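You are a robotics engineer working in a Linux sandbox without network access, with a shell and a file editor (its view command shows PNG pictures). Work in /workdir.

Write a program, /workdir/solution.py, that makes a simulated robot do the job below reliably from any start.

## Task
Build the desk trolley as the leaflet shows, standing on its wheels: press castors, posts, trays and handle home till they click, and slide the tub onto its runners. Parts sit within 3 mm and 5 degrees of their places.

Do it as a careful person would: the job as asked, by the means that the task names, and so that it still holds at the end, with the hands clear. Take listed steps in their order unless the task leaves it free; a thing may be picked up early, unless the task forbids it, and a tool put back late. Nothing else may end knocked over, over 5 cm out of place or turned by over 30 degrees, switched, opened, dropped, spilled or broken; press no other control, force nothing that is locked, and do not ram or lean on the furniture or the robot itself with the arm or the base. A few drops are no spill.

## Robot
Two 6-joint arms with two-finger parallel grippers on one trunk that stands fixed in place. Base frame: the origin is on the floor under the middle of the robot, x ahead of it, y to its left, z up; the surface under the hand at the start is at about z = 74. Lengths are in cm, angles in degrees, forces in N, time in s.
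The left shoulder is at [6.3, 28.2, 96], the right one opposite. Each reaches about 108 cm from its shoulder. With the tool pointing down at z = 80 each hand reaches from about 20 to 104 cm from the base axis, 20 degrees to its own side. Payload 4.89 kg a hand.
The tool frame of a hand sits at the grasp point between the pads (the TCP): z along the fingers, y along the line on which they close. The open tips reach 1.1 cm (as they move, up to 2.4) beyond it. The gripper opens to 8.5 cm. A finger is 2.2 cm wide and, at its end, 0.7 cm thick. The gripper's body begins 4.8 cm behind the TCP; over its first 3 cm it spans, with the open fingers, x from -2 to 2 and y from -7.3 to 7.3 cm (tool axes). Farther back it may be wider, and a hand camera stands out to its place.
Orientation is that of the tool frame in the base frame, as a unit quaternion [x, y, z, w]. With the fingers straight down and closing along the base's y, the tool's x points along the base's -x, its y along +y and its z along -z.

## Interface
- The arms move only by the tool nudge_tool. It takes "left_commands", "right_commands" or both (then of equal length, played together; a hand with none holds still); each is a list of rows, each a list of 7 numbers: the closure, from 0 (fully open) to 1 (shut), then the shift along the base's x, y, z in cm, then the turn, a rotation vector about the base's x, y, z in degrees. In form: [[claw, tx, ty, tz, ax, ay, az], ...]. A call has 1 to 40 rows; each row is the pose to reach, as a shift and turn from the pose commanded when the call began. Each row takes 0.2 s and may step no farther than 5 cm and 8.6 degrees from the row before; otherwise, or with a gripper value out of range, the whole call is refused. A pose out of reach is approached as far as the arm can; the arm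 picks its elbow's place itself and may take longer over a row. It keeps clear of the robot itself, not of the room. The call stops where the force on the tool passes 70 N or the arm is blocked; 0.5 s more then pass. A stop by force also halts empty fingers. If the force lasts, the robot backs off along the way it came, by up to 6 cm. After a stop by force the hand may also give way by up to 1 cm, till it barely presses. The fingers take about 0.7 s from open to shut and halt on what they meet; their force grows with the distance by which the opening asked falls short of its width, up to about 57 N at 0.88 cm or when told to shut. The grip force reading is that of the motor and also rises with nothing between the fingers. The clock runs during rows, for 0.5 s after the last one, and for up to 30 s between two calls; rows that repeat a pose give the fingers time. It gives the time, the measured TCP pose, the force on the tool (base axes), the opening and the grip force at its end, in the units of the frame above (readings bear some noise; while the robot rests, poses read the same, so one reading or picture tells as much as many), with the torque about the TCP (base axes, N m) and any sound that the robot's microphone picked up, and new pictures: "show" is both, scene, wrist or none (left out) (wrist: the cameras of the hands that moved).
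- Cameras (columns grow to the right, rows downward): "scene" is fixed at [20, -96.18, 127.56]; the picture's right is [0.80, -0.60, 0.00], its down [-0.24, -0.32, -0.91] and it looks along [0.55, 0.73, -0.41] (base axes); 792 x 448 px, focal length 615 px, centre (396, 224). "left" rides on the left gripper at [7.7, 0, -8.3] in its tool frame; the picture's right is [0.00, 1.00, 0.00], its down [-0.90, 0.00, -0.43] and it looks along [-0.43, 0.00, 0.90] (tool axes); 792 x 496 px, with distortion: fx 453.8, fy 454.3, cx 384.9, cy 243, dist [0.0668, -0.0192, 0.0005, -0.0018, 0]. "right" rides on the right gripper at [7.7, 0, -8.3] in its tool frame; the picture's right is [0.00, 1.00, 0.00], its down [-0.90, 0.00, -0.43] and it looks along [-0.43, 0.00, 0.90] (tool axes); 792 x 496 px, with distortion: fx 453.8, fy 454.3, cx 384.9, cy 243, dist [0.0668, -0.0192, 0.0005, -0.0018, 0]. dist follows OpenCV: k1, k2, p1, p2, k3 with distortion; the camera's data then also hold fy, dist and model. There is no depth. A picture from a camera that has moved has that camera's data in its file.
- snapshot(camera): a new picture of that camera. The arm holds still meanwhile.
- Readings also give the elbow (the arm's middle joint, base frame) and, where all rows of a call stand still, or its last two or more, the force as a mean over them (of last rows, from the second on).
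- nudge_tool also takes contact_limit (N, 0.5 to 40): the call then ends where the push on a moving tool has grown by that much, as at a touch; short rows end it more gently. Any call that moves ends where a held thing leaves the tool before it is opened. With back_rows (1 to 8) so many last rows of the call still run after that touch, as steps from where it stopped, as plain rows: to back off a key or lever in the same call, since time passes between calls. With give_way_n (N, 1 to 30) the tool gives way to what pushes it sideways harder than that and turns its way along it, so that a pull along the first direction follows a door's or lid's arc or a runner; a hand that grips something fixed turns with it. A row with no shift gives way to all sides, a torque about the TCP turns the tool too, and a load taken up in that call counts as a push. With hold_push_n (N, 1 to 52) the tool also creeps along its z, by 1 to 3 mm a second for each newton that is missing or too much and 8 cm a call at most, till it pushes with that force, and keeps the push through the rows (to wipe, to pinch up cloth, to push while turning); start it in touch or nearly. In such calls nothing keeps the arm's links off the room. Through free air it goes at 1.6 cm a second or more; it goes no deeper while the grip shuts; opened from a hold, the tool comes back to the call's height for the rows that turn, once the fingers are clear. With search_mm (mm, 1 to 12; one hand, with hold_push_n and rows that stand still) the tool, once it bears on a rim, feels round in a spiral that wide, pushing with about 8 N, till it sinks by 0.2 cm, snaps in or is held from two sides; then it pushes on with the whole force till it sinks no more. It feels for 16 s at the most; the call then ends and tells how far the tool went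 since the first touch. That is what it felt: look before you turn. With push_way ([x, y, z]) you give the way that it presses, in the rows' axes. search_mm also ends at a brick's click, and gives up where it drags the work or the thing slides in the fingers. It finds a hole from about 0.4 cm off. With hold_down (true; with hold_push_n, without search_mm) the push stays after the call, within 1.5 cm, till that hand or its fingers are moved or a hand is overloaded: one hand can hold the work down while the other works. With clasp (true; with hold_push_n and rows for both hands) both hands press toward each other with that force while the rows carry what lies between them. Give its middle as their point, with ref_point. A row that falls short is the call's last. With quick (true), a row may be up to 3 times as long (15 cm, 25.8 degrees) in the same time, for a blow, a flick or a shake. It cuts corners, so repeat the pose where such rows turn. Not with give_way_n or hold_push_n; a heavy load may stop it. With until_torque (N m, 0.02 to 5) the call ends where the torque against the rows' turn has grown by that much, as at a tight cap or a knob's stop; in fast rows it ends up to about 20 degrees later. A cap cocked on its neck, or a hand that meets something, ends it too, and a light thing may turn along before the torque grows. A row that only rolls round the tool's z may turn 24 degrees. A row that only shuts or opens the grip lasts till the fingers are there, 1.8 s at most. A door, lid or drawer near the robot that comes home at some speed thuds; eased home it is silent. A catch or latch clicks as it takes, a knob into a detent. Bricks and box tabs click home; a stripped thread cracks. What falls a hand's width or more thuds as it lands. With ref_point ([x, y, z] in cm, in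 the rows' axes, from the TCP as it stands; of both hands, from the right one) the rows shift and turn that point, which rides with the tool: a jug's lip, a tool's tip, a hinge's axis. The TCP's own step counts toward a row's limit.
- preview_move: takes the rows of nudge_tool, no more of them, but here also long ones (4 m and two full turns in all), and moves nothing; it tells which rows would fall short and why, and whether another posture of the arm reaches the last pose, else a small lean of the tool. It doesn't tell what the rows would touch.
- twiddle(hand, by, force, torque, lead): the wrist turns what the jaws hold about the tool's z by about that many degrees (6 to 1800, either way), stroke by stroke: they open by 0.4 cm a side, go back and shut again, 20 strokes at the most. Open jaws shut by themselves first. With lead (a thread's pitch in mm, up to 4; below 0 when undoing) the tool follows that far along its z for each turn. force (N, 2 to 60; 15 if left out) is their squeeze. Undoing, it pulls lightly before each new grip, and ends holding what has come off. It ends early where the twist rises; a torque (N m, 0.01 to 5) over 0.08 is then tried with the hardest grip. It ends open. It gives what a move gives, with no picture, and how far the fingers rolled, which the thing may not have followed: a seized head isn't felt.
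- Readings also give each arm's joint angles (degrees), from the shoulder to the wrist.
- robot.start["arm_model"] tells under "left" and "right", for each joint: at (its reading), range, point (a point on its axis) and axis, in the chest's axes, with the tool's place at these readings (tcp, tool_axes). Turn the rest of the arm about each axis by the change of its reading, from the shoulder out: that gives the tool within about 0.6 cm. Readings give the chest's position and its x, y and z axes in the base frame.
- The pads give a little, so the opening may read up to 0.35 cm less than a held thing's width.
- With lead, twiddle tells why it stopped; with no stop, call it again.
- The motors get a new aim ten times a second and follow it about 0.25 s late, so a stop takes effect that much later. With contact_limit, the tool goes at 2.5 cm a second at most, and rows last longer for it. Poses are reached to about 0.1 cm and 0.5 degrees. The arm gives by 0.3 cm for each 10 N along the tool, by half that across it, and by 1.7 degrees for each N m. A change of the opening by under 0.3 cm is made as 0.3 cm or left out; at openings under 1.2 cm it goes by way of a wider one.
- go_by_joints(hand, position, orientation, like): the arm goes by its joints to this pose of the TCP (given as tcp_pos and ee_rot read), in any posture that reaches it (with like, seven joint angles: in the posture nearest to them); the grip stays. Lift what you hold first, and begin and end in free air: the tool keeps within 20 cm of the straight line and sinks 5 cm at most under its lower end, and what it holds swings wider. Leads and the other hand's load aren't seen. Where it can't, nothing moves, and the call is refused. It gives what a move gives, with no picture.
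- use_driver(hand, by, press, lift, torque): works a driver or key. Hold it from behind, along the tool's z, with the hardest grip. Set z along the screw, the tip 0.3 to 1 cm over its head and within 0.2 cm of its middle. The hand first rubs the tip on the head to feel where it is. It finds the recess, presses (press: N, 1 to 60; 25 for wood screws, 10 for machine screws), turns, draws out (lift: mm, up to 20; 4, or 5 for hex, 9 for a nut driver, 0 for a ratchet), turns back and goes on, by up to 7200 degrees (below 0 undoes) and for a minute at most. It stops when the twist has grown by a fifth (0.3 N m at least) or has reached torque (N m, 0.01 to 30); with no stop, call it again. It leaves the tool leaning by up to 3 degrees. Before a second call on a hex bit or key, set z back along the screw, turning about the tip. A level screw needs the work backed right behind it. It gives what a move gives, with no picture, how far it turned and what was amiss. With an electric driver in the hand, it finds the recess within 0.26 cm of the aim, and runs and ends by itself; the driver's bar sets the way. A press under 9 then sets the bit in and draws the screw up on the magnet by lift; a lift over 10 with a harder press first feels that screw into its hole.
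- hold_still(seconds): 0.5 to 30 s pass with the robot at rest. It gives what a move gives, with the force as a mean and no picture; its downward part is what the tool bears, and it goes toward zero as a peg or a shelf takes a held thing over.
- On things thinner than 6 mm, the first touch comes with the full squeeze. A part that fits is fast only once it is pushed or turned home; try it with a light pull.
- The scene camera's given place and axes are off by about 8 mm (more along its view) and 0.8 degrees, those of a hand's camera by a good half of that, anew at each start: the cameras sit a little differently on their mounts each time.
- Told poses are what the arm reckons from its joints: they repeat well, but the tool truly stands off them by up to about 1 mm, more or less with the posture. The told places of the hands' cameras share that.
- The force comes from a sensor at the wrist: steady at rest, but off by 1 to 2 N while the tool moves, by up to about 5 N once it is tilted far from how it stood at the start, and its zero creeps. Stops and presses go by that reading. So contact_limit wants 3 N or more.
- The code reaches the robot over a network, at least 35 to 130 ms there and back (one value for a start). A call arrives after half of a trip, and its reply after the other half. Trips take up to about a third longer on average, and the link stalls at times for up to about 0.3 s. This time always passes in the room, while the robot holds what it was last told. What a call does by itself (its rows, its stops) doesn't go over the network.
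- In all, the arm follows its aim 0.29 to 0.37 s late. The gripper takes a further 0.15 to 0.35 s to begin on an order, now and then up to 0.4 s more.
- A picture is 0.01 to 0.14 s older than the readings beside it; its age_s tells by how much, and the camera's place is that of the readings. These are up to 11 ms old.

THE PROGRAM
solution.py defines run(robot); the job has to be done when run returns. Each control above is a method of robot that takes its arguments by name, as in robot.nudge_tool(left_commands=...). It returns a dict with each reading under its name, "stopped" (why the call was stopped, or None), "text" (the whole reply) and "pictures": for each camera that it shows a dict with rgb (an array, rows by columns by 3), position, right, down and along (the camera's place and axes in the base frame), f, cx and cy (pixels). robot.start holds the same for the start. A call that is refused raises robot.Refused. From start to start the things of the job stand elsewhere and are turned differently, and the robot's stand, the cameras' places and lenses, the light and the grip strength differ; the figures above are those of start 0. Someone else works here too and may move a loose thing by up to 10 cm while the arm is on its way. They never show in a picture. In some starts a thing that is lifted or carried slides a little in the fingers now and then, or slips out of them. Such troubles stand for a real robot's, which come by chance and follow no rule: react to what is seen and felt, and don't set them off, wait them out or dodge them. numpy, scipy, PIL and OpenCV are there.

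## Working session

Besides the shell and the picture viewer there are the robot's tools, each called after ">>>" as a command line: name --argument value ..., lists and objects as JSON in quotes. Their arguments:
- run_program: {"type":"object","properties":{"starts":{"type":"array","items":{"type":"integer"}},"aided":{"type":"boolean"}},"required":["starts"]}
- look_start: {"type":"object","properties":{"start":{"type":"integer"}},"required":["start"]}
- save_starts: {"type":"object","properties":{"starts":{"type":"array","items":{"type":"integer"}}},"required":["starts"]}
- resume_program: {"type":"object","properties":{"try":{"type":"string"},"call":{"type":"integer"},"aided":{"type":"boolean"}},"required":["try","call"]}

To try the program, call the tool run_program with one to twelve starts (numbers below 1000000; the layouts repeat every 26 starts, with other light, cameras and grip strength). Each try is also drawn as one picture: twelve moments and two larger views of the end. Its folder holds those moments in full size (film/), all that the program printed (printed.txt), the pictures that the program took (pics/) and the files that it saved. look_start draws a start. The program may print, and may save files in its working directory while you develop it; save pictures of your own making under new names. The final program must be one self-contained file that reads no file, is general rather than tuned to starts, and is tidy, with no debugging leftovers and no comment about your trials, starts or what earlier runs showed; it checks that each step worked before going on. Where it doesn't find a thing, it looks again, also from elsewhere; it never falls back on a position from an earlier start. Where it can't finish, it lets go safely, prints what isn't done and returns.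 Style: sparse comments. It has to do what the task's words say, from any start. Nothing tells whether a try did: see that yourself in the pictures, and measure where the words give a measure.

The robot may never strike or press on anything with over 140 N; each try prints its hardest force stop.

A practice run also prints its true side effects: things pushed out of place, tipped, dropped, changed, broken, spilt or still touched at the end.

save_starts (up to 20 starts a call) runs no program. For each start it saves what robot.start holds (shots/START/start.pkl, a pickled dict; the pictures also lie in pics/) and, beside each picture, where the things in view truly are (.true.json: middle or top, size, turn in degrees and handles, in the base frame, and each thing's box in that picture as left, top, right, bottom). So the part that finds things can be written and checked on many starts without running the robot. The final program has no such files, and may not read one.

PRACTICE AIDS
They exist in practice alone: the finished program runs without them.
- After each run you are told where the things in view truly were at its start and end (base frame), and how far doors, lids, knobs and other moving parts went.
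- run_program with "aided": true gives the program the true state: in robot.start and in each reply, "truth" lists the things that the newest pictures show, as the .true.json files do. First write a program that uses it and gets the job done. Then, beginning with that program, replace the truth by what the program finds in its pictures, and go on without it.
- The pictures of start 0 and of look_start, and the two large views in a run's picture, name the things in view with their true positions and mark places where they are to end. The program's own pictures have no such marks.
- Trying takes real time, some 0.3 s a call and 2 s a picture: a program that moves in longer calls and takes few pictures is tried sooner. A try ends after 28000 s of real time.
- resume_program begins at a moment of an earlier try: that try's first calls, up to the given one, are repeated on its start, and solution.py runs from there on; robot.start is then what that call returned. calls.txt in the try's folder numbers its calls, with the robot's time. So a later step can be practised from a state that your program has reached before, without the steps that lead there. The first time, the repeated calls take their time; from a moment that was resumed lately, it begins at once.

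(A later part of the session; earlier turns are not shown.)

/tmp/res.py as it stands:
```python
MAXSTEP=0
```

```bash
cd /workdir && cat src/i_grasp.py
```

```text
# ---------------------------------------------------------------- taking hold

class Grasp:
    """A tool pose in a part's axes. A castor held by its wheel swings, so it has other such poses later."""

    def __init__(self, T, width, opening, cost=0.0, later=None):
        self.T, self.width, self.opening, self.cost = T, width, opening, cost
        self.swings, self.later = bool(later), later or [(0.0, T)]
        self.back = 6.0

    def run_up(self, T):
        return [backed(T, share * self.back) for share in (0, 0.25, 0.5, 1)]


def jaws(point, closing, lean, depth, way=-Z):
    """The tool pose that has the point between its pads, depth beyond the TCP."""
    R = frame(way, closing) @ turn(Y, -lean)
    return pose(R, point - depth * R[:, 2])


def fan(point, closing, leans, depths, width, opening, cost=0.0, way=-Z, fussy=1 / 60):
    """Grasps that share a closing line; the first lean and depth are the best."""
    return [Grasp(jaws(point, side * closing, lean, depth, way), width, opening,
                  cost + fussy * abs(lean - leans[0]) + 0.4 * abs(depth - depths[0]))
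            for side in (1, -1) for lean in leans for depth in depths]


def castor_grasps():
    grasps = []
    for side, depth, opening in itertools.product((Y, -Y), (1.3, 1.8, 2.3), (4.2, 3.4)):
        later = [(abs(lean - 25) / 80, jaws(AXLE, side, lean, depth)) for lean in (25, 10, 40, -10, -25)]
        grasps += [Grasp(jaws(AXLE, side, lean, depth), WHEEL_WIDTH, opening, 0.6 * depth - 0.4 * opening + 0.9, later)
                   for lean in range(0, 360, 12)]
    leans = [side * lean for lean in range(35, 126, 10) for side in (1, -1)]
    grasps += fan(AXLE + 0.05 * X, X, leans, (1.2, 1.7, 2.2), 3.1, 4.6, 1.0, fussy=0)
    for z, spin in itertools.product((0, -0.5), (0, 65, 90, 115)):
        grasps += fan(z * Z, turn(Z, spin) @ Y, leans, (1.6, 1.9), 1.45, 2.4, 1.5, fussy=0)
    return grasps


def post_grasps():
    return [grasp for spin in range(0, 180, 15) for below, cost in ((1.2, 0), (2.6, 0.5))
            for grasp in fan((POST - below) * Z, turn(Z, spin) @ Y, (30, 20, 40, 50, 58), (0, 0.8, 1.6, 2.3), 2.0, 3.6, cost)]


def wall_grasps(point, closing, cost=0.0):
    return fan(np.array(point), closing, (10, -5, 25, -20, 35, -35, 45), (1.7, 2.1, 2.5), WALL, 3.0, cost, fussy=1 / 120)


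def tray_grasps():
    long = [((x, k * (WALL_Y - WALL / 2), 1.4), Y, abs(x) / 15) for k in (1, -1) for x in (-5, -2.5, 0, 2.5, 5)]
    short = [((k * (WALL_X - WALL / 2), y, 1.4), X, 1.0) for k in (1, -1) for y in (-1.5, 0, 1.5)]
    return [grasp for spot in long + short for grasp in wall_grasps(*spot)]


def bar_grasps(rolls, leans, places, depths):
    return [grasp for roll in rolls for y in places
            for grasp in fan(BAR + y * Y, turn(Y, roll) @ X, leans, depths, 1.58, 3.4, abs(y) / 8, turn(Y, roll) @ -Z, 1 / 120)]


def leg_grasps():
    """By one leg of the handle, which leaves its bar to the other hand."""
    return [grasp for side in (np.eye(3), MIRROR) for spot, width in ((LEG[0] - 0.6 * Z, 2.02), ((LEG[1] + LEG[2]) / 2, 1.6))
            for grasp in fan(spot @ side, Y, range(0, 360, 15), (1.0, 1.4, 1.7, 2.1), width, 3.4, 2 - width, fussy=0)]


def base_grasps():
    """Over the floor and the rim of a long side, from beside it."""
    grasps = [grasp for k in (1, -1) for x in (0, 2, -2)
              for grasp in fan(np.array([x, k * (WALL_Y - 1.5), RIM / 2]), Z, (0, 6, -6, 12, -12, 24, -24), (1.2, 1.7),
                               2.55, 4.6, abs(x) / 5, -k * Y)]
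    for grasp in grasps:
        grasp.back = 3.6
    return grasps


def touches(point, width, way=-Z):
    """The fingertips a little above a point, ready to press it."""
    return [Grasp(jaws(point - (0.7 + 1.1 * abs(np.sin(np.radians(lean)))) * way, turn(Z, spin) @ Y, lean, fingertip(width), way),
                  width, width, abs(lean) / 25) for spin in range(0, 360, 15) for lean in (0, 8, 16, 25)]


def nudges(way):
    """Tool poses with the open fingertips at the tub's wall, to push it that way."""
    for lean, side in itertools.product(np.radians((40, 50, 30)), (-X, X)):
        cos, sin = np.cos(lean), np.sin(lean)
        yield jaws(1.4 * Z - TUB_WALL * way - 1.1 * (cos * way + sin * Z), side * way[1], 0, fingertip(4.5), sin * way - cos * Z)


GRASPS = {"castor": castor_grasps(), "post": post_grasps(), "shelf": tray_grasps(), "top": tray_grasps(),
          "handle": leg_grasps(), "base": base_grasps(),
          "tub": [grasp for k in (1, -1) for x in (0, 2, -2) for grasp in wall_grasps((x, k * 5.9, 2.4), Y, abs(x) / 6)]}


def slant(poses):
    """A cost for tools that don't point down."""
    return (np.degrees(np.arccos(np.clip(-poses[:, 2, 2], -1, 1))) / 60) ** 2


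Plan = collections.namedtuple("Plan", "cost arm grasp hold goal")


class Handler(Looker):
    """Takes things up and puts them down."""

    def choose(self, thing, grasps, goals=None, arms=None, extra=(), skip=(), held=False):
        """The easiest free grasp with which the thing can be set into one of the goals, given as (cost, pose)."""
        known = {}

        def tightness(arm, grasp, T, placing):
            key = arm, grasp.opening, placing, (T.round(3) + 0.0).tobytes()
            if key not in known:
                things = self.around(arm, [self.other(arm), thing, *skip]) + list(extra)
                poses = grasp.run_up(T)
                room = self.clearance(arm, poses[:1], things, grasp.opening, 1.0)[0]
                if room > 0:
                    room = self.clearance(arm, poses + [shifted(T, up * Z) for up in (1.5, 4)], things, grasp.opening, 1.0).min()
                if room > 0 and not placing:
                    room = min(room, self.clearance(arm, poses, [thing], grasp.opening, 1.0).min())
                known[key] = np.inf if room < 0.17 else 2 * max(0.6 - room, 0)
            return known[key]

        picks = thing.T @ np.array([grasp.T for grasp in grasps])
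        options = []
        for arm in arms or self.arms:
            first = np.array([grasp.cost for grasp in grasps]) + (0 if held else arm.strain(picks) + slant(picks))
            options += [(cost, arm, k) for k, cost in enumerate(first) if cost < 5]
        best = Plan(np.inf, None, None, None, None)
        for cost, arm, k in sorted(options, key=lambda option: option[0]):
            if cost >= best.cost:
                break
            grasp, ends = grasps[k], [(0.0, grasps[k].T, None)]
            if goals:
                ends = [(a + b, hold, j) for a, hold in grasp.later for j, (b, _) in enumerate(goals)]
                tools = np.array([goals[j][1] @ hold for _, hold, j in ends])
                more = np.array([end[0] for end in ends]) + arm.strain(tools) + slant(tools)
                ends = [(more[n], *ends[n][1:]) for n in np.argsort(more) if cost + more[n] < best.cost]
            if ends and not held:
                cost += tightness(arm, grasp, picks[k], False)
            for more, hold, j in ends:
                if cost + more >= best.cost:
                    break
                total = cost + more + (tightness(arm, grasp, goals[j][1] @ hold, True) if goals else 0)
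                if total < best.cost:
                    best = Plan(total, arm, grasp, hold, j)
        return best if best.arm else None

    def approach(self, arm, thing, grasp, spread):
        """Brings the open fingers round the thing, after a last look at it."""
        self.spread(arm, grasp.opening)
        self.travel(arm, backed(thing.T @ grasp.T, grasp.back))
        if not confirm([self.look(arm)], thing, spread, bodies(self.things, thing)):
            raise Trouble(f"the {thing.name} is not where it was")
        other = self.other(arm)
        if other.load is thing:
            other.hold = inv(other.T) @ thing.T
        T = thing.T @ grasp.T
        if self.clearance(arm, grasp.run_up(T), width=grasp.opening, care=1).min() < 0:
            raise Trouble(f"there is no room for the fingers at the {thing.name}")
        if not (self.settle(arm, backed(T, min(4, grasp.back))) and self.slide(arm, T, 0.8, 6) and apart(arm.T, T)[0] < 0.3):
            self.slide(arm, backed(T, grasp.back))
            raise Trouble(f"the fingers didn't get to the {thing.name}")

    def seize(self, arm, thing, grasp, spread):
        self.approach(arm, thing, grasp, spread)
        self.close(arm, thing, grasp)

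    def close(self, arm, thing, grasp):
        arm.grasp = grasp
        self.spread(arm, 0)
        if abs(arm.width - grasp.width) > 0.2 + 0.06 * grasp.width:
            self.let_go(arm)
            raise Trouble(f"the fingers missed the {thing.name}")

    def take(self, arm, thing, grasp):
        spread = [0.3, 0.3, 0.1, 1, 1, 3] if thing.name == "castor" or self.other(arm).load else [0.4, 0.4, 0.08, 0.3, 0.3, 2]
        self.seize(arm, thing, grasp, spread)
        arm.load, arm.hold, arm.held_width = thing, inv(arm.T) @ thing.T, arm.width
        arm.lay = thing.T[:3, :3]

    def pick(self, arm, thing, grasp):
        self.take(arm, thing, grasp)
        self.shift(arm, 4 * Z, 1.5)

    def let_go(self, arm):
        grasp, arm.grasp, arm.load = arm.grasp, None, None
        self.spread(arm, grasp.opening)
        ways = [backed(arm.aim, 6), shifted(arm.aim, 6 * Z), shifted(backed(arm.aim, 4), 4 * Z)]
        rooms = [self.clearance(arm, course(arm.side, arm.aim, T, 1.0), width=arm.gap).min() for T in ways]
        self.slide(arm, ways[int(np.argmax(np.array(rooms) + (0.2, 0, 0)))], 2.0)

    def set_down(self, arm, T):
        """Lowers the load to that pose, or till it touches, and lets go."""
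        goal = T @ inv(arm.hold)
        self.travel(arm, shifted(goal, 3.5 * Z))
        self.slide(arm, goal, 0.35, 5)
        self.relax(arm)
        arm.load.T = T
        self.let_go(arm)

    def elbow_room(self, things):
        """For each cell of the plan: how far it is from the things and from the table's edges."""
        free = (open_table(self.table, self.leaflet) & (PLAN[..., 0] > self.table.edge + 2)).astype(np.uint8)
        for thing in things:
            cv2.fillConvexPoly(free, cv2.convexHull(cells(thing.corners())[:, ::-1].copy()), 0)
        return CELL * cv2.distanceTransform(free, cv2.DIST_L2, 5)

    def put_aside(self, arm, avoid=(), serves=None):
        """Lays the load on a free spot of the table, the way that it lay before."""
        thing = arm.load
        room = self.elbow_room([other for other in self.things[2:] if other is not thing] + list(avoid))
        spots = PLAN[::4, ::4][room[::4, ::4] > 2]
        poses, costs = [], []
        for yaw in range(-150, 181, 30):
            R = turn(Z, yaw) @ arm.lay
            T = np.tile(resting(thing.shape, pose(R, -R @ np.mean(thing.bounds, 0))), (len(spots), 1, 1))
            balls = filling(thing.shape, 0.8)
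            under = apply(T[0], balls[:, :3])[:, :2] + spots[:, None]
            gap = (room[tuple(np.moveaxis(cells(under), 2, 0))] - balls[:, 3]).min(1)
            T[:, :2, 3] += spots
            tools = T @ inv(arm.hold)
            cost = arm.strain(tools) + slant(tools) + np.linalg.norm(spots - thing.middle[:2], axis=1) / 40 + abs(yaw) / 300
            poses += list(T[gap > 0.8])
            costs += list((cost + np.maximum(4.5 - gap, 0) ** 2 / 5)[gap > 0.8])
        grasp = Grasp(inv(arm.hold), arm.grasp.width, arm.grasp.opening)
        tried = []
        for k in np.argsort(costs)[:np.isfinite(costs).sum()]:
            T = poses[k]
            if len(tried) < 60 and all(far > 6 or bent > 20 for far, bent in (apart(T, other) for other in tried)):
                tried.append(T)
                if self.choose(thing, [grasp], [(0.0, T)], [arm], held=True) and (not serves or serves(T)):
                    return self.set_down(arm, T)
        raise Trouble(f"there is no free spot for the {thing.name}")

    def hand_over(self, giver, grasps, goals=None):
        """Passes the load to the other hand, in a grasp that serves one of the goals."""
        taker, thing = self.other(giver), giver.load
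        giving, balls = Thing("hand", hand_shape(3.4), inv(giver.hold)), filling(hand_shape(3.4), 0.3)
        fits = lambda grasp: min((giving.distance(apply(T, balls[:, :3]), 3) - balls[:, 3]).min() for T in grasp.run_up(grasp.T))
        plans = [self.choose(thing, [grasp], goals, [taker], held=True) for grasp in grasps if grasp.cost < 0.4 and fits(grasp) > 1]
        places = np.tile(np.eye(4), (20000, 1, 1))
        places[:, :3, :3] = Rotation.random(len(places), self.random).as_matrix()
        places[:, :3, 3] = self.random.uniform((self.table.edge + 10, -45, 84), (self.table.edge + 22, 30, 112), (len(places), 3))
        gives = places @ inv(giver.hold)
        first = giver.strain(gives) + slant(gives) + (places[:, 2, 3] - TABLE) / 20
        places, gives, first = (k[first < 4] for k in (places, gives, first))
        options = []
        for plan in filter(None, plans):
            takes = places @ plan.grasp.T
            cost = first + plan.cost + taker.strain(takes) + slant(takes)
            options += [(cost[k], k, plan) for k in np.argsort(cost)[:150] if np.isfinite(cost[k])]
        rest = self.around(giver, [taker, thing])
        for _, k, plan in sorted(options, key=lambda option: option[0])[:1500]:
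            give, take = giver.grasp.run_up(gives[k]), plan.grasp.run_up(places[k] @ plan.grasp.T)
            if (self.clearance(giver, give, rest).min() > 2.5 and self.clearance(taker, take, rest, 3.4).min() > 2.5
                    and self.clearance(taker, take, giver.things(give[0], 3.4), 3.4).min() > 0.8
                    and self.clearance(giver, give, taker.things(take[0], 3.4), 3.4).min() > 0.8):
                break
        else:
            raise Trouble(f"there is no room to pass the {thing.name} on")
        self.travel(giver, gives[k])
        self.measure(giver)
        self.take(taker, thing, plan.grasp)
        taker.lay = giver.lay
        self.let_go(giver)
        return plan

    def measure(self, arm, spots=(), helps=1):
        """Finds afresh how the load sits in the hand and, with spots on it to watch, where the trolley stands."""
        helper, thing = self.other(arm), arm.load
        P = apply(thing.T, thing.core[::1 + len(thing.core) // 12])
        P = np.vstack([P, *itertools.islice(itertools.cycle(spots), len(P) // 2)])
        self.pause()
        views = [self.look(arm)]
        if helps == 1:
            views.append(self.watch(helper, P, thing, [views[0].eye]))
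        for _ in range(helps if helps > 1 else 0):
            views.append(self.watch(helper, P, thing, [view.eye for view in views[1:]], (64, 75, 84)))
        swings = arm.grasp.swings
        if swings:
            thing.T = thing.T @ about_axle(arm.swing)
        pivot = AXLE if swings else apply(inv(arm.hold), 1.2 * Z)
        fits = [thing.fit([0.3, 0.06, 0.3, 2.5, 8 if swings else 4, 1.5], axes=arm.T[:3, :3], pivot=pivot)]
        if len(spots):
            self.trolley.T = self.levelled(self.trolley.T)
            fits.append(self.trolley.fit(STANDING))
        others = bodies([other for other in self.things if other not in (thing, self.trolley)[:len(fits)]])
        adjust(views, fits, COARSE, unpinned(views[1:]), others)
        if min(fit.score for fit in fits) < TRUSTED:
            raise Trouble(f"the {thing.name} or the trolley is not where it was")
        for body, fit in zip((thing, self.trolley), fits):
            body.T = fit.T
        if swings:
            arm.swing = np.degrees(np.arctan2(-thing.T[2, 0], thing.T[2, 2]))
            thing.T = thing.T @ about_axle(-arm.swing)
        arm.hold = inv(arm.T) @ thing.T
```

```bash
cd /workdir && sed -n 1,260p src/j_job.py
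```

```text
# ---------------------------------------------------------------- the job

HARDEST = 52
DEPTH = 1.1
TOP = pose(None, 2 * TIER * Z)
HANDLE_SEAT = shifted(TOP, (CORNERS[0, 0], 0, RIM))
TUB_HOME = shifted(TOP, -(TUB_HANGS + TUB_RIM) * Z)
BAR_GRASPS = bar_grasps((0, 15, -15, 30, -30, 45, -45), (0, 20, -20, 35, -35), (0, 1.5, -1.5), (1.0, 1.7))
END_GRASPS = wall_grasps((WALL / 2 - WALL_X, 0, 2 * TIER + 1.4), X)


def side_grasps(side):
    return [grasp for x in (0, 2.5, -2.5, 5, -5)
            for grasp in wall_grasps((x, side[1] * (WALL_Y - WALL / 2), 2 * TIER + 1.4), Y, abs(x) / 25)] + END_GRASPS


def both_ways(seat):
    return [(0.0, seat @ flat(0, 0, 0, yaw)) for yaw in (0, 180)]


class Builder(Handler):
    """Puts the trolley together. A seat is a part's pose in the trolley's axes, once it is home."""

    def __init__(self, robot):
        super().__init__(robot)
        self.tub, self.tub_off = None, 0.0
        self.unloaded = np.zeros(3)

    def goals(self, seats):
        return [(cost, self.trolley.T @ seat) for cost, seat in seats]

    def fetch(self, name, seats, grasps=None, avoid=()):
        """Takes up a loose part so that it can go into one of the seats; gives the arm and that seat."""
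        if not self.parts(name):
            raise Trouble(f"no {name} is in view")
        plan_for = lambda thing, *skip: self.choose(thing, grasps or GRASPS[name], self.goals(seats), None, avoid, skip)
        thing = min(self.parts(name), key=lambda thing: getattr(plan_for(thing), "cost", 100 - bool(self.any_grasp(thing))))
        for _ in range(4):
            self.inspect(thing)
            plan = plan_for(thing)
            if plan:
                self.pick(plan.arm, thing, plan.grasp)
                if plan.grasp.swings:
                    plan.arm.hold, plan.arm.swing = inv(plan.hold), -19.0
                return plan.arm, seats[plan.goal][1]
            plan = self.any_grasp(thing)
            if not plan:
                self.make_room(thing)
                continue
            self.pick(plan.arm, thing, plan.grasp)
            if name == "handle":
                if not self.choose(thing, grasps, self.goals(seats), [self.other(plan.arm)], held=True):
                    plan = self.hand_over(plan.arm, GRASPS[name])
                plan = self.hand_over(plan.arm, grasps, self.goals(seats))
                return plan.arm, seats[plan.goal][1]
            self.put_aside(plan.arm, serves=lambda T: getattr(plan_for(new_part(name, T), thing), "cost", np.inf) < 4)
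        raise Trouble(f"the {name} can't be gripped as it has to be")

    def any_grasp(self, thing, skip=()):
        """A grasp with which the thing can also be put down again."""
        apron = Thing("apron", Shape().box((self.table.edge - 8, -99, TABLE - 1), (self.table.edge, 99, TABLE), 0), np.eye(4))
        return self.choose(thing, GRASPS[thing.name], extra=[apron], skip=skip)

    def make_room(self, thing):
        """Moves a neighbour that keeps the fingers from the thing."""
        near = [other for other in self.parts() + [self.trolley] * (not self.upright) if other is not thing]
        near = sorted(near, key=lambda other: room_for(thing, [thing.T], [other], 9)[0])[:3]
        for skip in [[other] for other in near] + [near[:2], near]:
            if getattr(self.any_grasp(thing, skip), "cost", np.inf) < 3:
                for other in skip:
                    if other is self.trolley:
                        return self.drag(self.way_off(thing))
                    if self.any_grasp(other):
                        return self.clear_away(other, Thing("zone", Shape().box(thing.bounds[0] - 3, thing.bounds[1] + 3), thing.T))
        raise Trouble(f"the {thing.name} can't be gripped where it lies")

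    def clear_away(self, part, zone):
        self.inspect(part)
        plan = self.any_grasp(part)
        if not plan:
            raise Trouble(f"the {part.name} is in the way")
        self.pick(plan.arm, part, plan.grasp)
        self.put_aside(plan.arm, [zone])

    def tool_for(self, arm, seat):
        return self.trolley.T @ seat @ inv(arm.hold)

    def bring(self, arm, seat, offset, spots=(0.3 * Z,)):
        """Holds the load off its seat by offset, with the load and the trolley measured there."""
        self.travel(arm, shifted(self.tool_for(arm, seat), offset + 1.2 * unit(offset)))
        for _ in range(3):
            before = self.tool_for(arm, seat)
            self.measure(arm, (self.trolley.T @ seat)[:3, 3] + spots, 1 if arm.load.name in ("castor", "post") else 2)
            if not self.settle(arm, shifted(self.tool_for(arm, seat), offset), 5):
                break
            far, bent = apart(before, self.tool_for(arm, seat))
            if far < 0.5 and bent < 3:
                return
        raise Trouble(f"the {arm.load.name} didn't come to its place")

    def insert(self, arm, seat):
        """Lowers the load into its seat as far as it goes freely; gives the tool's pose for when it is home."""
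        for _ in range(4):
            self.bring(arm, seat, (DEPTH + 1.0) * Z)
            self.unloaded, self.snapped = arm.force, False
            if (self.thread if arm.grasp.swings else self.probe)(arm, seat):
                return self.tool_for(arm, seat)
            self.shift(arm, 1.5 * Z)
            wedged = (arm.force - self.unloaded)[2] < -1.4
            if wedged:
                self.slide(arm, shifted(self.tool_for(arm, seat), 0.15 * Z), 0.3, 12)
                return self.tool_for(arm, seat)
        raise Trouble(f"the {arm.load.name} doesn't go into its place")

    def thread(self, arm, seat):
        """Sets the tip of a hanging castor in its hole, then brings the stem upright."""
        goal, home = self.tool_for(arm, seat), self.trolley.T @ seat
        tip = apply(home @ about_axle(arm.swing), -STEM * Z) - apply(home, -STEM * Z)
        self.settle(arm, shifted(goal, (DEPTH + 0.4) * Z - tip))
        for by in ((DEPTH - 0.2) * Z - tip, (DEPTH - 0.4) * Z, 0.15 * Z):
            if not self.slide(arm, shifted(goal, by), 0.3, 5):
                break
        return arm.T[2, 3] - goal[2, 3] < 0.5

    def probe(self, arm, seat):
        """Dips the load into its seat; where it meets the rim, again a little aside. Wide parts tilt, so they get less push."""
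        goal, first = self.tool_for(arm, seat), self.random.uniform(0, 360)
        low, entered, step = (0.3, 1.02, 0.14) if arm.load.name == "post" else (0.65, 0.9, 0.09)
        for aside in [0 * X] + [turn(Z, first + 60 * k) @ (step * X) for k in range(6)]:
            over, dipped = (shifted(goal, aside + height * Z) for height in (DEPTH + 0.45, low))
            up = shifted(arm.aim, max(over[2, 3] - arm.aim[2, 3], 0) * Z)
            self.follow(arm, [up, up, over, over, *straight(over, dipped, 0.2), dipped], contact_limit=20)
            if arm.T[2, 3] - goal[2, 3] < entered:
                if arm.load.name != "post":
                    self.slide(arm, shifted(goal, aside + 0.15 * Z), 0.2, 8)
                return True
        return False

    def press(self, arm, floor, way=-Z):
        """Pushes on step by step till a click is heard, but not below floor; tells whether it was."""
        for _ in range(14):
            if self.snapped or (arm.force - self.unloaded)[2] > HARDEST or arm.T[2, 3] < floor:
                break
            self.shift(arm, 0.35 * way)
        self.relax(arm)
        return self.snapped

    def poke(self, thing, point):
        """Presses a point of a seated part with the shut fingertips."""
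        plan = self.choose(thing, touches(point, 0.0))
        if not plan:
            raise Trouble(f"the {thing.name} can't be reached to press it")
        arm = plan.arm
        self.approach(arm, thing, plan.grasp, [0.2, 0.2, 0.05, 0.1, 0.1, 1])
        self.unloaded, self.snapped = arm.force, False
        done = self.press(arm, arm.T[2, 3] - 1.6)
        self.shift(arm, 6 * Z)
        if not done:
            raise Trouble(f"the {thing.name} didn't click home")

    def attach(self, thing, seat):
        shape = Shape().add(self.trolley.shape, np.zeros(3))
        if thing.name == "castor":
            shape.add(SWIVEL, seat[:3, 3] - SWIVEL.rods[0][1])
            self.wheel_seats.append(seat)
        else:
            shape.add(thing.shape, seat[:3, 3])
        if thing.name == "top":
            self.trolley.T = self.trolley.T @ pose(seat[:3, :3])
        self.trolley.reshape(shape)
        self.things.remove(thing)
        self.wanted[thing.name] -= 1

    def check_seated(self, arm, thing, seat):
        """Looks whether a part that has been let go of lies in its seat."""
        P = apply(thing.T, thing.core[::1 + len(thing.core) // 12])
        views = [self.watch(self.other(arm), P, thing)]
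        views.append(self.watch(arm, P, thing, [views[0].eye]))
        self.trolley.T = self.levelled(self.trolley.T)
        fits = [thing.fit([0.3, 0.3, 0.3, 4, 4, 2]), self.trolley.fit(STANDING)]
        adjust(views, fits, COARSE, unpinned(views[1:]))
        thing.T, self.trolley.T = (fit.T for fit in fits)
        corners = CORNERS[:2] * (0, 1, 0) if thing.name == "handle" else CORNERS
        off = np.linalg.norm(apply(thing.T, corners) - apply(self.trolley.T @ seat, corners), axis=1).max()
        if min(fit.score for fit in fits) < TRUSTED or off > 1.15:
            raise Trouble(f"the {thing.name} doesn't lie in its seat")

    def mount_castor(self, corner):
        outward = heading(np.sign(corner))
        seats = [(abs(by) / 60, flat(*corner[:2], -STUB, outward + by) @ UPSIDE_DOWN) for by in range(-165, 181, 15)]
        arm, seat = self.fetch("castor", seats)
        for _ in range(3):
            goal = self.insert(arm, seat)
            if self.press(arm, goal[2, 3] - 0.35):
                castor = arm.load
                self.let_go(arm)
                return self.attach(castor, seat)
            self.shift(arm, 3 * Z)
        raise Trouble("the castor didn't click home")

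    def mount_post(self, corner, tier):
        arm, seat = self.fetch("post", [(0.0, flat(*corner[:2], tier * TIER + RIM, spin)) for spin in range(0, 360, 15)])
        post = arm.load
        done = self.press(arm, self.insert(arm, seat)[2, 3] - 0.5)
        self.let_go(arm)
        if not done:
            post.T = self.trolley.T @ seat
            self.poke(post, POST * Z)
        self.attach(post, seat)

    def mount_tray(self, name, tier):
        seats = both_ways(pose(None, tier * TIER * Z))
        if name == "top":
            seats = [(2.0 * ((self.trolley.T @ seat)[1, 0] > 0), seat) for _, seat in seats]
        arm, seat = self.fetch(name, seats)
        tray = arm.load
        self.insert(arm, seat)
        self.relax(arm)
        self.let_go(arm)
        self.check_seated(arm, tray, seat)
        self.poke(tray, FLOOR * Z)
        self.attach(tray, seat)

    def steady(self, arm, grasps, avoid):
        """Takes hold of the trolley's top, clear of what the other arm is going to do; follows how that shifts it."""
        plan = self.choose(self.trolley, grasps, arms=[arm], extra=avoid)
        if not plan:
            raise Trouble("the trolley can't be held")
        seen = lambda: adjust([self.look(arm)], [self.trolley.fit(LYING)], FINE, others=bodies(self.things, self.trolley)).T
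        measured = self.trolley.T
        self.approach(arm, self.trolley, plan.grasp, STANDING)
        self.trolley.T = before = seen()
        self.close(arm, self.trolley, plan.grasp)
        self.trolley.T = seen() @ inv(before) @ (measured if apart(measured, before)[0] < 0.6 else before)

    def mount_handle(self):
        arm, seat = self.fetch("handle", [(0.0, HANDLE_SEAT)], BAR_GRASPS)
        handle = arm.load
        self.insert(arm, seat)
        self.relax(arm)
        self.let_go(arm)
        self.check_seated(arm, handle, seat)
        outward = self.trolley.T[:3, 0]
        arm = self.left if outward[1] > 0 else self.right
        for inward in (0.4, 0.25, 0.55):
            plan = self.choose(handle, bar_grasps((0, 15), (10, 0, -10, 25), (0,), (1.0,)), arms=[arm])
            if not plan:
                break
            if not self.other(arm).grasp:
                self.steady(self.other(arm), END_GRASPS, arm.things(handle.T @ plan.grasp.T, 3.4))
            self.seize(arm, handle, plan.grasp, [0.3, 0.3, 0.1, 2, 2, 1])
            self.unloaded, self.snapped = arm.force, False
            start = arm.aim
            done = self.press(arm, arm.T[2, 3] - 1.0, -Z - inward * outward)
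            self.slide(arm, start)
            self.let_go(arm)
            if done:
                self.let_go(self.other(arm))
                return self.attach(handle, seat)
        raise Trouble("the handle didn't click home")
```

```bash
cd /workdir && sed -n 261,490p src/j_job.py; cat dev/rec.py dev/r.sh dev/b.sh
```

```text
    def hang_tub(self):
        """Slides the tub onto its runners as far as the fingers can hold it."""
        out = Y * -np.sign(self.trolley.T[0, 1])
        away = lambda by: by * self.trolley.T[:3, :3] @ out
        plan = self.choose(self.trolley, side_grasps(-out), arms=[self.left])
        avoid = [Thing(thing.name, thing.shape, shifted(thing.T, away(by) - 3 * Y)) for by in (0, -10)
                 for thing in (self.left.things(self.trolley.T @ plan.grasp.T, 3.0) if plan else ())]
        arm, seat = self.fetch("tub", both_ways(shifted(TUB_HOME, 5.2 * out + 0.25 * Z)), avoid=avoid)
        tub, holder = arm.load, self.other(arm)
        grip = arm.T[:3, 3] + 1.2 * arm.T[:3, 2]
        arm.hold = inv(arm.T) @ swung(tub.T, turn(np.cross(Z, tub.middle - grip), TUB_SAG), grip)
        self.measure(arm, helps=0)
        mouth = [x * self.trolley.T[:3, 0] + away(2) + z * Z for x in (-9, 9) for z in (-5, 5)]
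        for _ in range(4):
            self.bring(arm, seat, away(9.5), mouth)
            self.steady(holder, side_grasps(-out), arm.things(self.tool_for(arm, seat), 3.0) + arm.things())
            goal = self.tool_for(arm, seat)
            self.settle(arm, shifted(goal, away(8.3)), 5)
            if self.slide(arm, shifted(goal, away(6)), 0.25, 4) and self.slide(arm, goal, 0.8, 8):
                break
            self.slide(arm, shifted(goal, away(9.5)), 1.0)
            self.let_go(holder)
        else:
            raise Trouble("the tub doesn't go onto its runners")
        self.shift(arm, -0.3 * Z)
        arm.grasp = Grasp(arm.grasp.T, WALL, 1.8)
        self.let_go(arm)
        self.tub, self.tub_off = tub, 5.2 * out[1]
        tub.name, self.wanted["tub"] = "hanging tub", 0

    def locate_tub(self, arm):
        """Finds how far the tub hangs from the middle of its runners."""
        tub, views = self.tub, []
        tub.T = self.trolley.T @ shifted(TUB_HOME, self.tub_off * Y)
        front = -5.9 * np.sign(tub.T[0, 1])
        P, ahead = apply(tub.T, [(x, front, z) for x in (-5.9, 5.9) for z in (0.5, 3.3)]), apply(tub.T, 6 * front * Y)
        for _ in range(2):
            views.append(self.watch(arm, P, tub, [ahead] + [view.eye for view in views], (64, 75, 84), (24, 30, 36)))
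        fits = [tub.fit([0.15, 0.5, 0.05, 0.5, 0.5, 1], axes=tub.T[:3, :3]), self.trolley.fit(STANDING)]
        adjust(views, fits, NEAR, unpinned(views))
        if min(fit.score for fit in fits) < TRUSTED:
            raise Trouble("the tub doesn't hang on its runners")
        tub.T, self.trolley.T = (fit.T for fit in fits)
        self.tub_off = (inv(self.trolley.T) @ tub.T)[1, 3]

    def push_tub(self):
        """Pushes the tub to the middle of its runners with the fingertips, while the other hand holds the trolley."""
        free = [arm for arm in self.arms if not arm.grasp]
        arm = min(free, key=lambda arm: math.dist(arm.T[:3, 3], self.tub.middle))
        for _ in range(5):
            self.locate_tub(arm)
            if abs(self.tub_off) < 0.24:
                self.tub = None
                return
            way = -np.sign(self.tub_off) * Y
            along = self.trolley.T[:3, :3] @ way
            for tool in nudges(way):
                end = self.trolley.T @ shifted(TUB_HOME, -0.05 * way) @ tool
                start = shifted(end, -(abs(self.tub_off) + 2.5) * along)
                if self.clearance(arm, straight(start, end, 1.0), self.around(arm, [self.tub]), 4.5).min() > 0.2:
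                    break
            else:
                raise Trouble("the tub can't be reached to push it")
            if not self.other(arm).grasp:
                self.steady(self.other(arm), side_grasps(way), arm.things(start, 4.5) + arm.things(end, 4.5))
            self.spread(arm, 4.5)
            self.travel(arm, start)
            self.settle(arm, start)
            self.slide(arm, end, 0.4, 8)
            self.pause()
            self.tub_off = -way[1] * min((end - arm.T)[:3, 3] @ along + 0.05, abs(self.tub_off))
            self.tub.T = self.trolley.T @ shifted(TUB_HOME, self.tub_off * Y)
            self.shift(arm, -4 * along, 2.0)
        raise Trouble("the tub is not in the middle of its runners")

    def sites(self, depths):
        """Places for the trolley to stand on, so far from the table's edge; the first depth is the best."""
        y = self.trolley.T[1, 3]
        sites = [(abs(dx - depths[0]) / 5 + abs(dy) / 20 + abs(yaw) / 25, flat(self.table.edge + dx, y + dy, TABLE + WHEELS_HIGH, end + yaw))
                 for dx in depths for dy in (0, -3, 3, -6, 6, -10, 10) for yaw in (0, 10, -10, 20, -20) for end in (90, -90)]
        room = room_for(self.trolley, [T for _, T in sites], self.things[1:], 4)
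        return [(cost + (4 - gap) / 3, T) for (cost, T), gap in zip(sites, room) if gap > 0.8]

    def way_off(self, thing):
        """A short free way for the base that takes it off the thing."""
        start, others, ways = self.trolley.T, self.things[1:], []
        least = min(room_for(self.trolley, [start], others)[0], 0.5) - 0.05
        for far, way in itertools.product((2, 3.5, 5, 7), range(0, 360, 15)):
            path = straight(start, shifted(start, turn(Z, way) @ (far * X)), 1.0)
            if path[-1][0, 3] > self.table.edge + 10 and room_for(self.trolley, path, others, 1).min() > least:
                gaps = [room_for(self.trolley, path[-1:], things, 4)[0] for things in ([thing], self.parts())]
                ways.append((gaps[0] + gaps[1] / 2 - far / 10, path))
        if not ways:
            raise Trouble("the base is hemmed in")
        return max(ways, key=lambda way: way[0])[1]

    def way_to_edge(self, things):
        """The freest way for the base to where a long side overhangs the table's edge."""
        start, ways = self.trolley.T, []
        square = turn(Z, -wrap(heading(start[:3, 0]) - 90, 180)) @ start[:3, :3]
        for dy, first in itertools.product((0, 1, -1, 2, -2, 4, -4, 6, -6, 9, -9), (0, 0.5, 1)):
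            end = pose(square, (self.table.edge + WALL_Y - 3.5, start[1, 3] + dy, start[2, 3]))
            via = pose(square, start[:3, 3] + first * dy * Y)
            path = [T for a, b in ((start, via), (via, end)) for T in straight(a, b, 1.0)]
            ways.append((min(room_for(self.trolley, path[1:], things).min(), 1.5) - abs(dy) / 40, path))
        return max(ways, key=lambda way: way[0])

    def drag(self, path):
        """Moves the upturned base under the open fingertips."""
        plan = self.choose(self.trolley, touches(np.zeros(3), 6.0, Z), [(0.0, path[-1])])
        if not plan:
            raise Trouble("the base can't be reached to move it")
        arm = plan.arm
        self.approach(arm, self.trolley, plan.grasp, STANDING)
        self.unloaded = arm.force
        for _ in range(8):
            if (arm.force - self.unloaded)[2] < 7:
                self.shift(arm, -0.25 * Z if (arm.force - self.unloaded)[2] > 2 else -0.4 * Z)
        hold = inv(self.trolley.T) @ arm.aim
        self.follow(arm, [shifted(T, (self.trolley.T - T)[2, 3] * Z) @ hold for T in path + path[-1:]])
        self.trolley.T = arm.aim @ inv(hold)
        self.shift(arm, 7 * Z)
        self.locate_trolley(arm)

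    def drag_to_edge(self):
        """Clears the base's way, and what the trolley is going to stand in front of, and drags it."""
        path = self.way_to_edge(self.holders + self.parts("shelf", "top", "tub"))[1]
        y = path[-1][1, 3]
        lane = Thing("lane", Shape().box((self.table.edge, y - 13, TABLE), (self.table.edge + 60, y + 13, TABLE + 9)), np.eye(4))
        for part in self.parts():
            if room_for(self.trolley, path, [part]).min() < 0.8 or lane.distance(part.middle[None])[0] < 0:
                self.clear_away(part, lane)
        self.drag(self.way_to_edge(self.things[1:])[1])

    def carry_base(self, grasps, depths):
        sites = self.sites(depths)
        plan = sites and self.choose(self.trolley, grasps, sites)
        if plan:
            self.pick(plan.arm, self.trolley, plan.grasp)
            self.set_down(plan.arm, sites[plan.goal][1])
            self.locate_trolley(plan.arm)
        return plan

    def turn_over(self):
        """Stands the base on its wheels, well back from the table's edge."""
        for _ in range(4):
            if not self.upright and not self.carry_base(GRASPS["base"], (13, 12, 11)):
                self.drag_to_edge()
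        if not self.upright:
            raise Trouble("the base can't be turned over")
        if self.trolley.T[0, 3] < self.table.edge + 15:
            self.carry_base(GRASPS["shelf"], (19, 17, 21))

    def recover(self):
        """Frees the hands, and looks at everything afresh."""
        for arm in self.arms:
            if arm.grasp and not arm.load:
                self.let_go(arm)
        for arm in self.arms:
            if arm.load:
                views, corners = [], apply(self.trolley.T, CORNERS)
                with contextlib.suppress(Trouble):
                    for _ in range(3):
                        views.append(self.watch(self.other(arm), corners, self.trolley, [view.eye for view in views],
                                                (20, 35, 50), (42, 48)))
                    self.find_trolley(views)
                self.put_aside(arm)
        self.take_stock(self.sweep(3))

    def persist(self, step, *args):
        for left in range(5, -1, -1):
            try:
                if left < 5:
                    self.recover()
                return step(*args)
            except Trouble as trouble:
                print(f"{trouble}; {'looking again' if left else 'giving up'}")
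                if not left:
                    raise

    def far_first(self):
        return sorted(CORNERS, key=lambda corner: -math.dist(apply(self.trolley.T, corner), self.left.shoulder))

    def build(self):
        self.calibrate()
        for corner in self.far_first():
            self.persist(self.mount_castor, corner)
        self.persist(self.turn_over)
        for tier, tray in enumerate(("shelf", "top")):
            for corner in self.far_first():
                self.persist(self.mount_post, corner, tier)
            self.persist(self.mount_tray, tray, tier + 1)
        self.persist(self.mount_handle)
        self.persist(self.hang_tub)
        self.persist(self.push_tub)

    def withdraw(self):
        """Lets go of everything, and takes the hands away."""
        for arm in sorted(self.arms, key=lambda arm: arm.load is None):
            try:
                if arm.load:
                    self.put_aside(arm)
            except Trouble:
                self.slide(arm, shifted(arm.aim, (TABLE - arm.load.corners()[:, 2].min()) * Z), 0.5, 5)
            if arm.grasp:
                self.let_go(arm)
        for arm in self.arms:
            with contextlib.suppress(Trouble):
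                self.park(arm)

    def undone(self):
        return [f"{count} x {name}" for name, count in self.wanted.items() if count] + ["pushing the tub in"] * bool(self.tub)


def run(robot):
    builder = Builder(robot)
    try:
        builder.build()
    except Trouble:
        print("Not done:", ", ".join(builder.undone()))
    else:
        print("The trolley is built.")
    with contextlib.suppress(Trouble):
        builder.withdraw()
import pickle, time, traceback
MAXCALL=MAXSTEP=1e9; VERBOSE=0; SEEN=set(); PICS=[]; LOG=open('log.txt','w'); CALLS=[0]
def P4(T): return '(%.2f %.2f %.2f y%.1f t%.1f)'%(*T[:3,3],heading(T[:3,0]),angle(T[:3,2],Z))
def log(*a): print(f'[{CALLS[0]} p{len(PICS)} {time.process_time():.0f}s]',*a,file=LOG,flush=True)
class Done(BaseException): pass
T0=time.time()
class Spy:
    def __init__(s,r): s.r=r; s.start=r.start; s.Refused=r.Refused
    def __getattr__(s,k):
        f=getattr(s.r,k)
        def g(**kw):
            if CALLS[0]>=MAXCALL: raise Done
            CALLS[0]+=1; r=f(**kw); s.last=r
            if VERBOSE and k!='snapshot': log(k,{a:(len(v),np.round(v[-1],1).tolist()) if 'comm' in a else v for a,v in kw.items()},r['text'][:VERBOSE].replace('\n',' | '))
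            if r.get('stopped'): h='left' if 'left_commands' in kw else 'right'; log('   STOP',r['stopped'].replace('stopped in ','').replace('the force on the tool changed by as much as was asked','touch')[:31],r[h+'_tcp_pos'],r[h+'_ft_force'])
            for l in r['text'].split('\n')[:3]:
                if k=='nudge_tool' and not r.get('stopped') and not l.startswith(('t:','left_','right_','heard')) and l not in SEEN: SEEN.add(l); log('   TEXT',l[:200])
            for l in r['text'].split('\n'):
                if l.startswith('heard'): log('  ',l)
            return r
        return g
_look=Mover.look
def look(self,arm):
    v=_look(self,arm); p=dict(self.robot.last['pictures'][arm.name]); p['rgb']=cv2.imencode('.png',p['rgb'],[cv2.IMWRITE_PNG_COMPRESSION,1])[1]
    v.n=len(PICS)
    PICS.append(dict(pic=p,cam=arm.name,T={a.name:a.T for a in self.arms},w={a.name:a.width for a in self.arms},err=arm.camera.error,cast=arm.camera.cast,things=[(t.name,t.T) for t in self.things],wanted=dict(self.wanted),call=CALLS[0],fits=[])); return v
Mover.look=look
_adjust=adjust
def adjust(views,fits,*a,**k):
    r=_adjust(views,fits,*a,**k); LAST[:]=[views,fits]; return r
LAST=[]
def keep():
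    for v in LAST[0]: PICS[v.n]['fits']+=[(f.shape.__dict__,f.T,f.score) for f in LAST[1]]
    return 'pics',[v.n for v in LAST[0]],'scores',[round(float(f.score),2) for f in LAST[1]]
def show(x):
    if isinstance(x,Arm): return x.name
    if isinstance(x,Thing): return x.name+(P4(x.T) if x.T is not None else '')
    if isinstance(x,np.ndarray): return P4(x) if x.shape==(4,4) else str(x.round(2)) if x.size<5 else ''
    if isinstance(x,Grasp): return f'G(w{x.width:.1f} o{x.opening} c{x.cost:.2f})'
    if isinstance(x,Plan): return f'Plan({x.cost:.2f} {x.arm.name} {show(x.grasp)})'
    if isinstance(x,(str,int,bool,float,type(None),np.bool_)): return str(x)
    return ''
def traced(name,after=None,before=True):
    f=getattr(Builder,name)
    def g(self,*a,**k):
        if before: log(name,*map(show,a))
        try: r=f(self,*a,**k)
        except Trouble as t:
            if not getattr(t,'told',0): t.told=1; log('!!',name,t,*(keep() if LAST else ()))
            raise
        if after: log('  ',name,'->',*after(self,r,*a))
        return r
    setattr(Builder,name,g)
for n in 'mount_castor mount_post mount_tray mount_handle hang_tub push_tub turn_over carry_base drag_to_edge drag make_room clear_away recover put_aside hand_over steady poke set_down fetch persist'.split(): traced(n,before=n not in('fetch','persist'))
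traced('take_stock',lambda s,r,*a:[show(t) for t in s.things[2:] if t.name!='holder' and not (t.name=='post' and t.T[2,2]>0.99)]+[len(s.holders),len(s.parts('post'))],False)
traced('steady',lambda s,r,*a:[show(s.trolley),*keep()],False)
traced('inspect',lambda s,r,t:[show(t),*keep()],False)
traced('approach',lambda s,r,arm,t,g,sp:[arm.name,show(t),show(g),'tool',P4(arm.T),*keep()],False)
traced('close',lambda s,r,arm,*a:[arm.width],False)
traced('measure',lambda s,r,arm,*a:[show(arm.load),show(s.trolley),'hold',np.round(arm.hold[:3,3],2),'swing %.1f'%arm.swing if arm.grasp.swings else '',*keep()],False)
traced('check_seated',lambda s,r,arm,t,seat:[P4(inv(s.trolley.T@seat)@t.T),*keep()],False)
traced('locate_tub',lambda s,r,*a:[P4(inv(s.trolley.T@TUB_HOME)@s.tub.T),show(s.trolley),*keep()],False)
traced('locate_trolley',lambda s,r,*a:[show(s.trolley),*keep()],False)
traced('insert',lambda s,r,arm,*a:[(arm.T[:3,3]-r[:3,3]).round(2),(arm.force-s.unloaded).round(1),'tool',P4(arm.T)],False)
_follow=Builder.follow
def follow(self,arm,poses,**k):
    r=_follow(self,arm,poses,**k)
    if k.get('contact_limit')==20: log('   dip',(arm.T[:3,3]-poses[-1][:3,3]+(0,0,.3 if arm.load.name=='post' else .65)).round(2),(arm.force-self.unloaded).round(1))
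    return r
Builder.follow=follow
_relax=Builder.relax
def relax(self,arm):
    log('   relax',P4(arm.T),(arm.force-getattr(self,'unloaded',0)).round(1),self.snapped); _relax(self,arm)
Builder.relax=relax
_travel=Builder.travel
def travel(self,arm,goal,*a):
    A=arm.aim
    try: _travel(self,arm,goal,*a)
    except Trouble: log('   travel',arm.name,P4(A),'->',P4(goal),self.clearance(arm,[A,goal]).round(2),'other',P4(self.other(arm).T)); STATES['t%d'%CALLS[0]]=dump(self),goal; raise
    if apart(arm.T,goal)[0]>0.3 or apart(arm.T,goal)[1]>1.5: log('   SHORT',arm.name,P4(A),'->',P4(goal),'at',P4(arm.T),'other',P4(self.other(arm).T))
Builder.travel=travel
STATES={}; STEP=[0]; RESUME=None
def dump(s):
    return dict(more=dict(wheel_seats=list(s.wheel_seats),tub_off=s.tub_off),grasps=[a.grasp and a.grasp.__dict__.copy() for a in s.arms],step=STEP[0],wanted=dict(s.wanted),things=[{k:(dict(v.__dict__) if k=='shape' else v) for k,v in t.__dict__.items() if k!='crate'} for t in s.things],
                arms=[(a.camera.error,a.camera.cast,a.claw,a.T,a.width) for a in s.arms])
def restore(s,d):
    s.wanted=dict(d['wanted']); s.things=[]
    for t in d['things']:
        sh=Shape(); sh.__dict__.update(t['shape']); th=Thing(t['name'],sh); th.__dict__.update({k:v for k,v in t.items() if k!='shape'}); s.things.append(th)
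        if th.name in SHAPES: th.reshape(SHAPES[th.name])
    s.table,s.leaflet,s.trolley=s.things[:3]; s.holders=s.parts('holder'); s.__dict__.update(d.get('more',{})); s.tub=(s.parts('hanging tub') or [None])[0]
    for a,g in zip(s.arms,d.get('grasps',[])): a.grasp=g and Grasp(g['T'],g['width'],g['opening'])
    for a,(e,c,claw,T,w) in zip(s.arms,d['arms']): a.camera.error,a.camera.cast,a.claw,a.T,a.aim,a.width=e,c,claw,T,T,w
_persist=Builder.persist; _calibrate=Builder.calibrate; SKIP=[0]
def persist(self,step,*a):
    STEP[0]+=1
    if STEP[0]<SKIP[0]: return
    STATES[CALLS[0]]=dump(self); log('== step',STEP[0],'wall %.0f'%(time.time()-T0))
    if STEP[0]>MAXSTEP: raise Done
    return _persist(self,step,*a)
def calibrate(self):
    if not RESUME: return _calibrate(self)
    d=pickle.load(open(f'/workdir/runs/{RESUME[0]}/states.pkl','rb'))[RESUME[1]]; restore(self,d); SKIP[0]=d['step']; CALLS[0]=RESUME[1]
Builder.persist=persist; Builder.calibrate=calibrate
_run=run
def run(robot):
    if 'left_tcp_pos' not in robot.start: robot.start=robot.hold_still(seconds=0.5)
    try: _run(Spy(robot))
    except Done: pass
    except Exception: log(traceback.format_exc()); print(traceback.format_exc()[-600:])
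    finally: log('end'); pickle.dump(PICS,open('pics.pkl','wb')); pickle.dump(STATES,open('states.pkl','wb'))
#!/bin/bash
# build for resume: r.sh RUN CALL ['python statements']
cd /workdir; echo "RESUME=('$(basename runs/$1*)',$2); $3" > /tmp/res.py; dev/b.sh dev/rec.py /tmp/res.py
#!/bin/bash
# dev build: all of src plus the given extra files
cd /workdir; python3 - "$@" <<'PY'
import sys,glob
parts=[open(f).read().strip('\n') for f in sorted(glob.glob('src/[a-z]_*.py'))+sys.argv[1:]]
open('solution.py','w').write('\n\n\n'.join(parts)+'\n')
PY
python3 -m py_compile solution.py && rm -rf __pycache__
```

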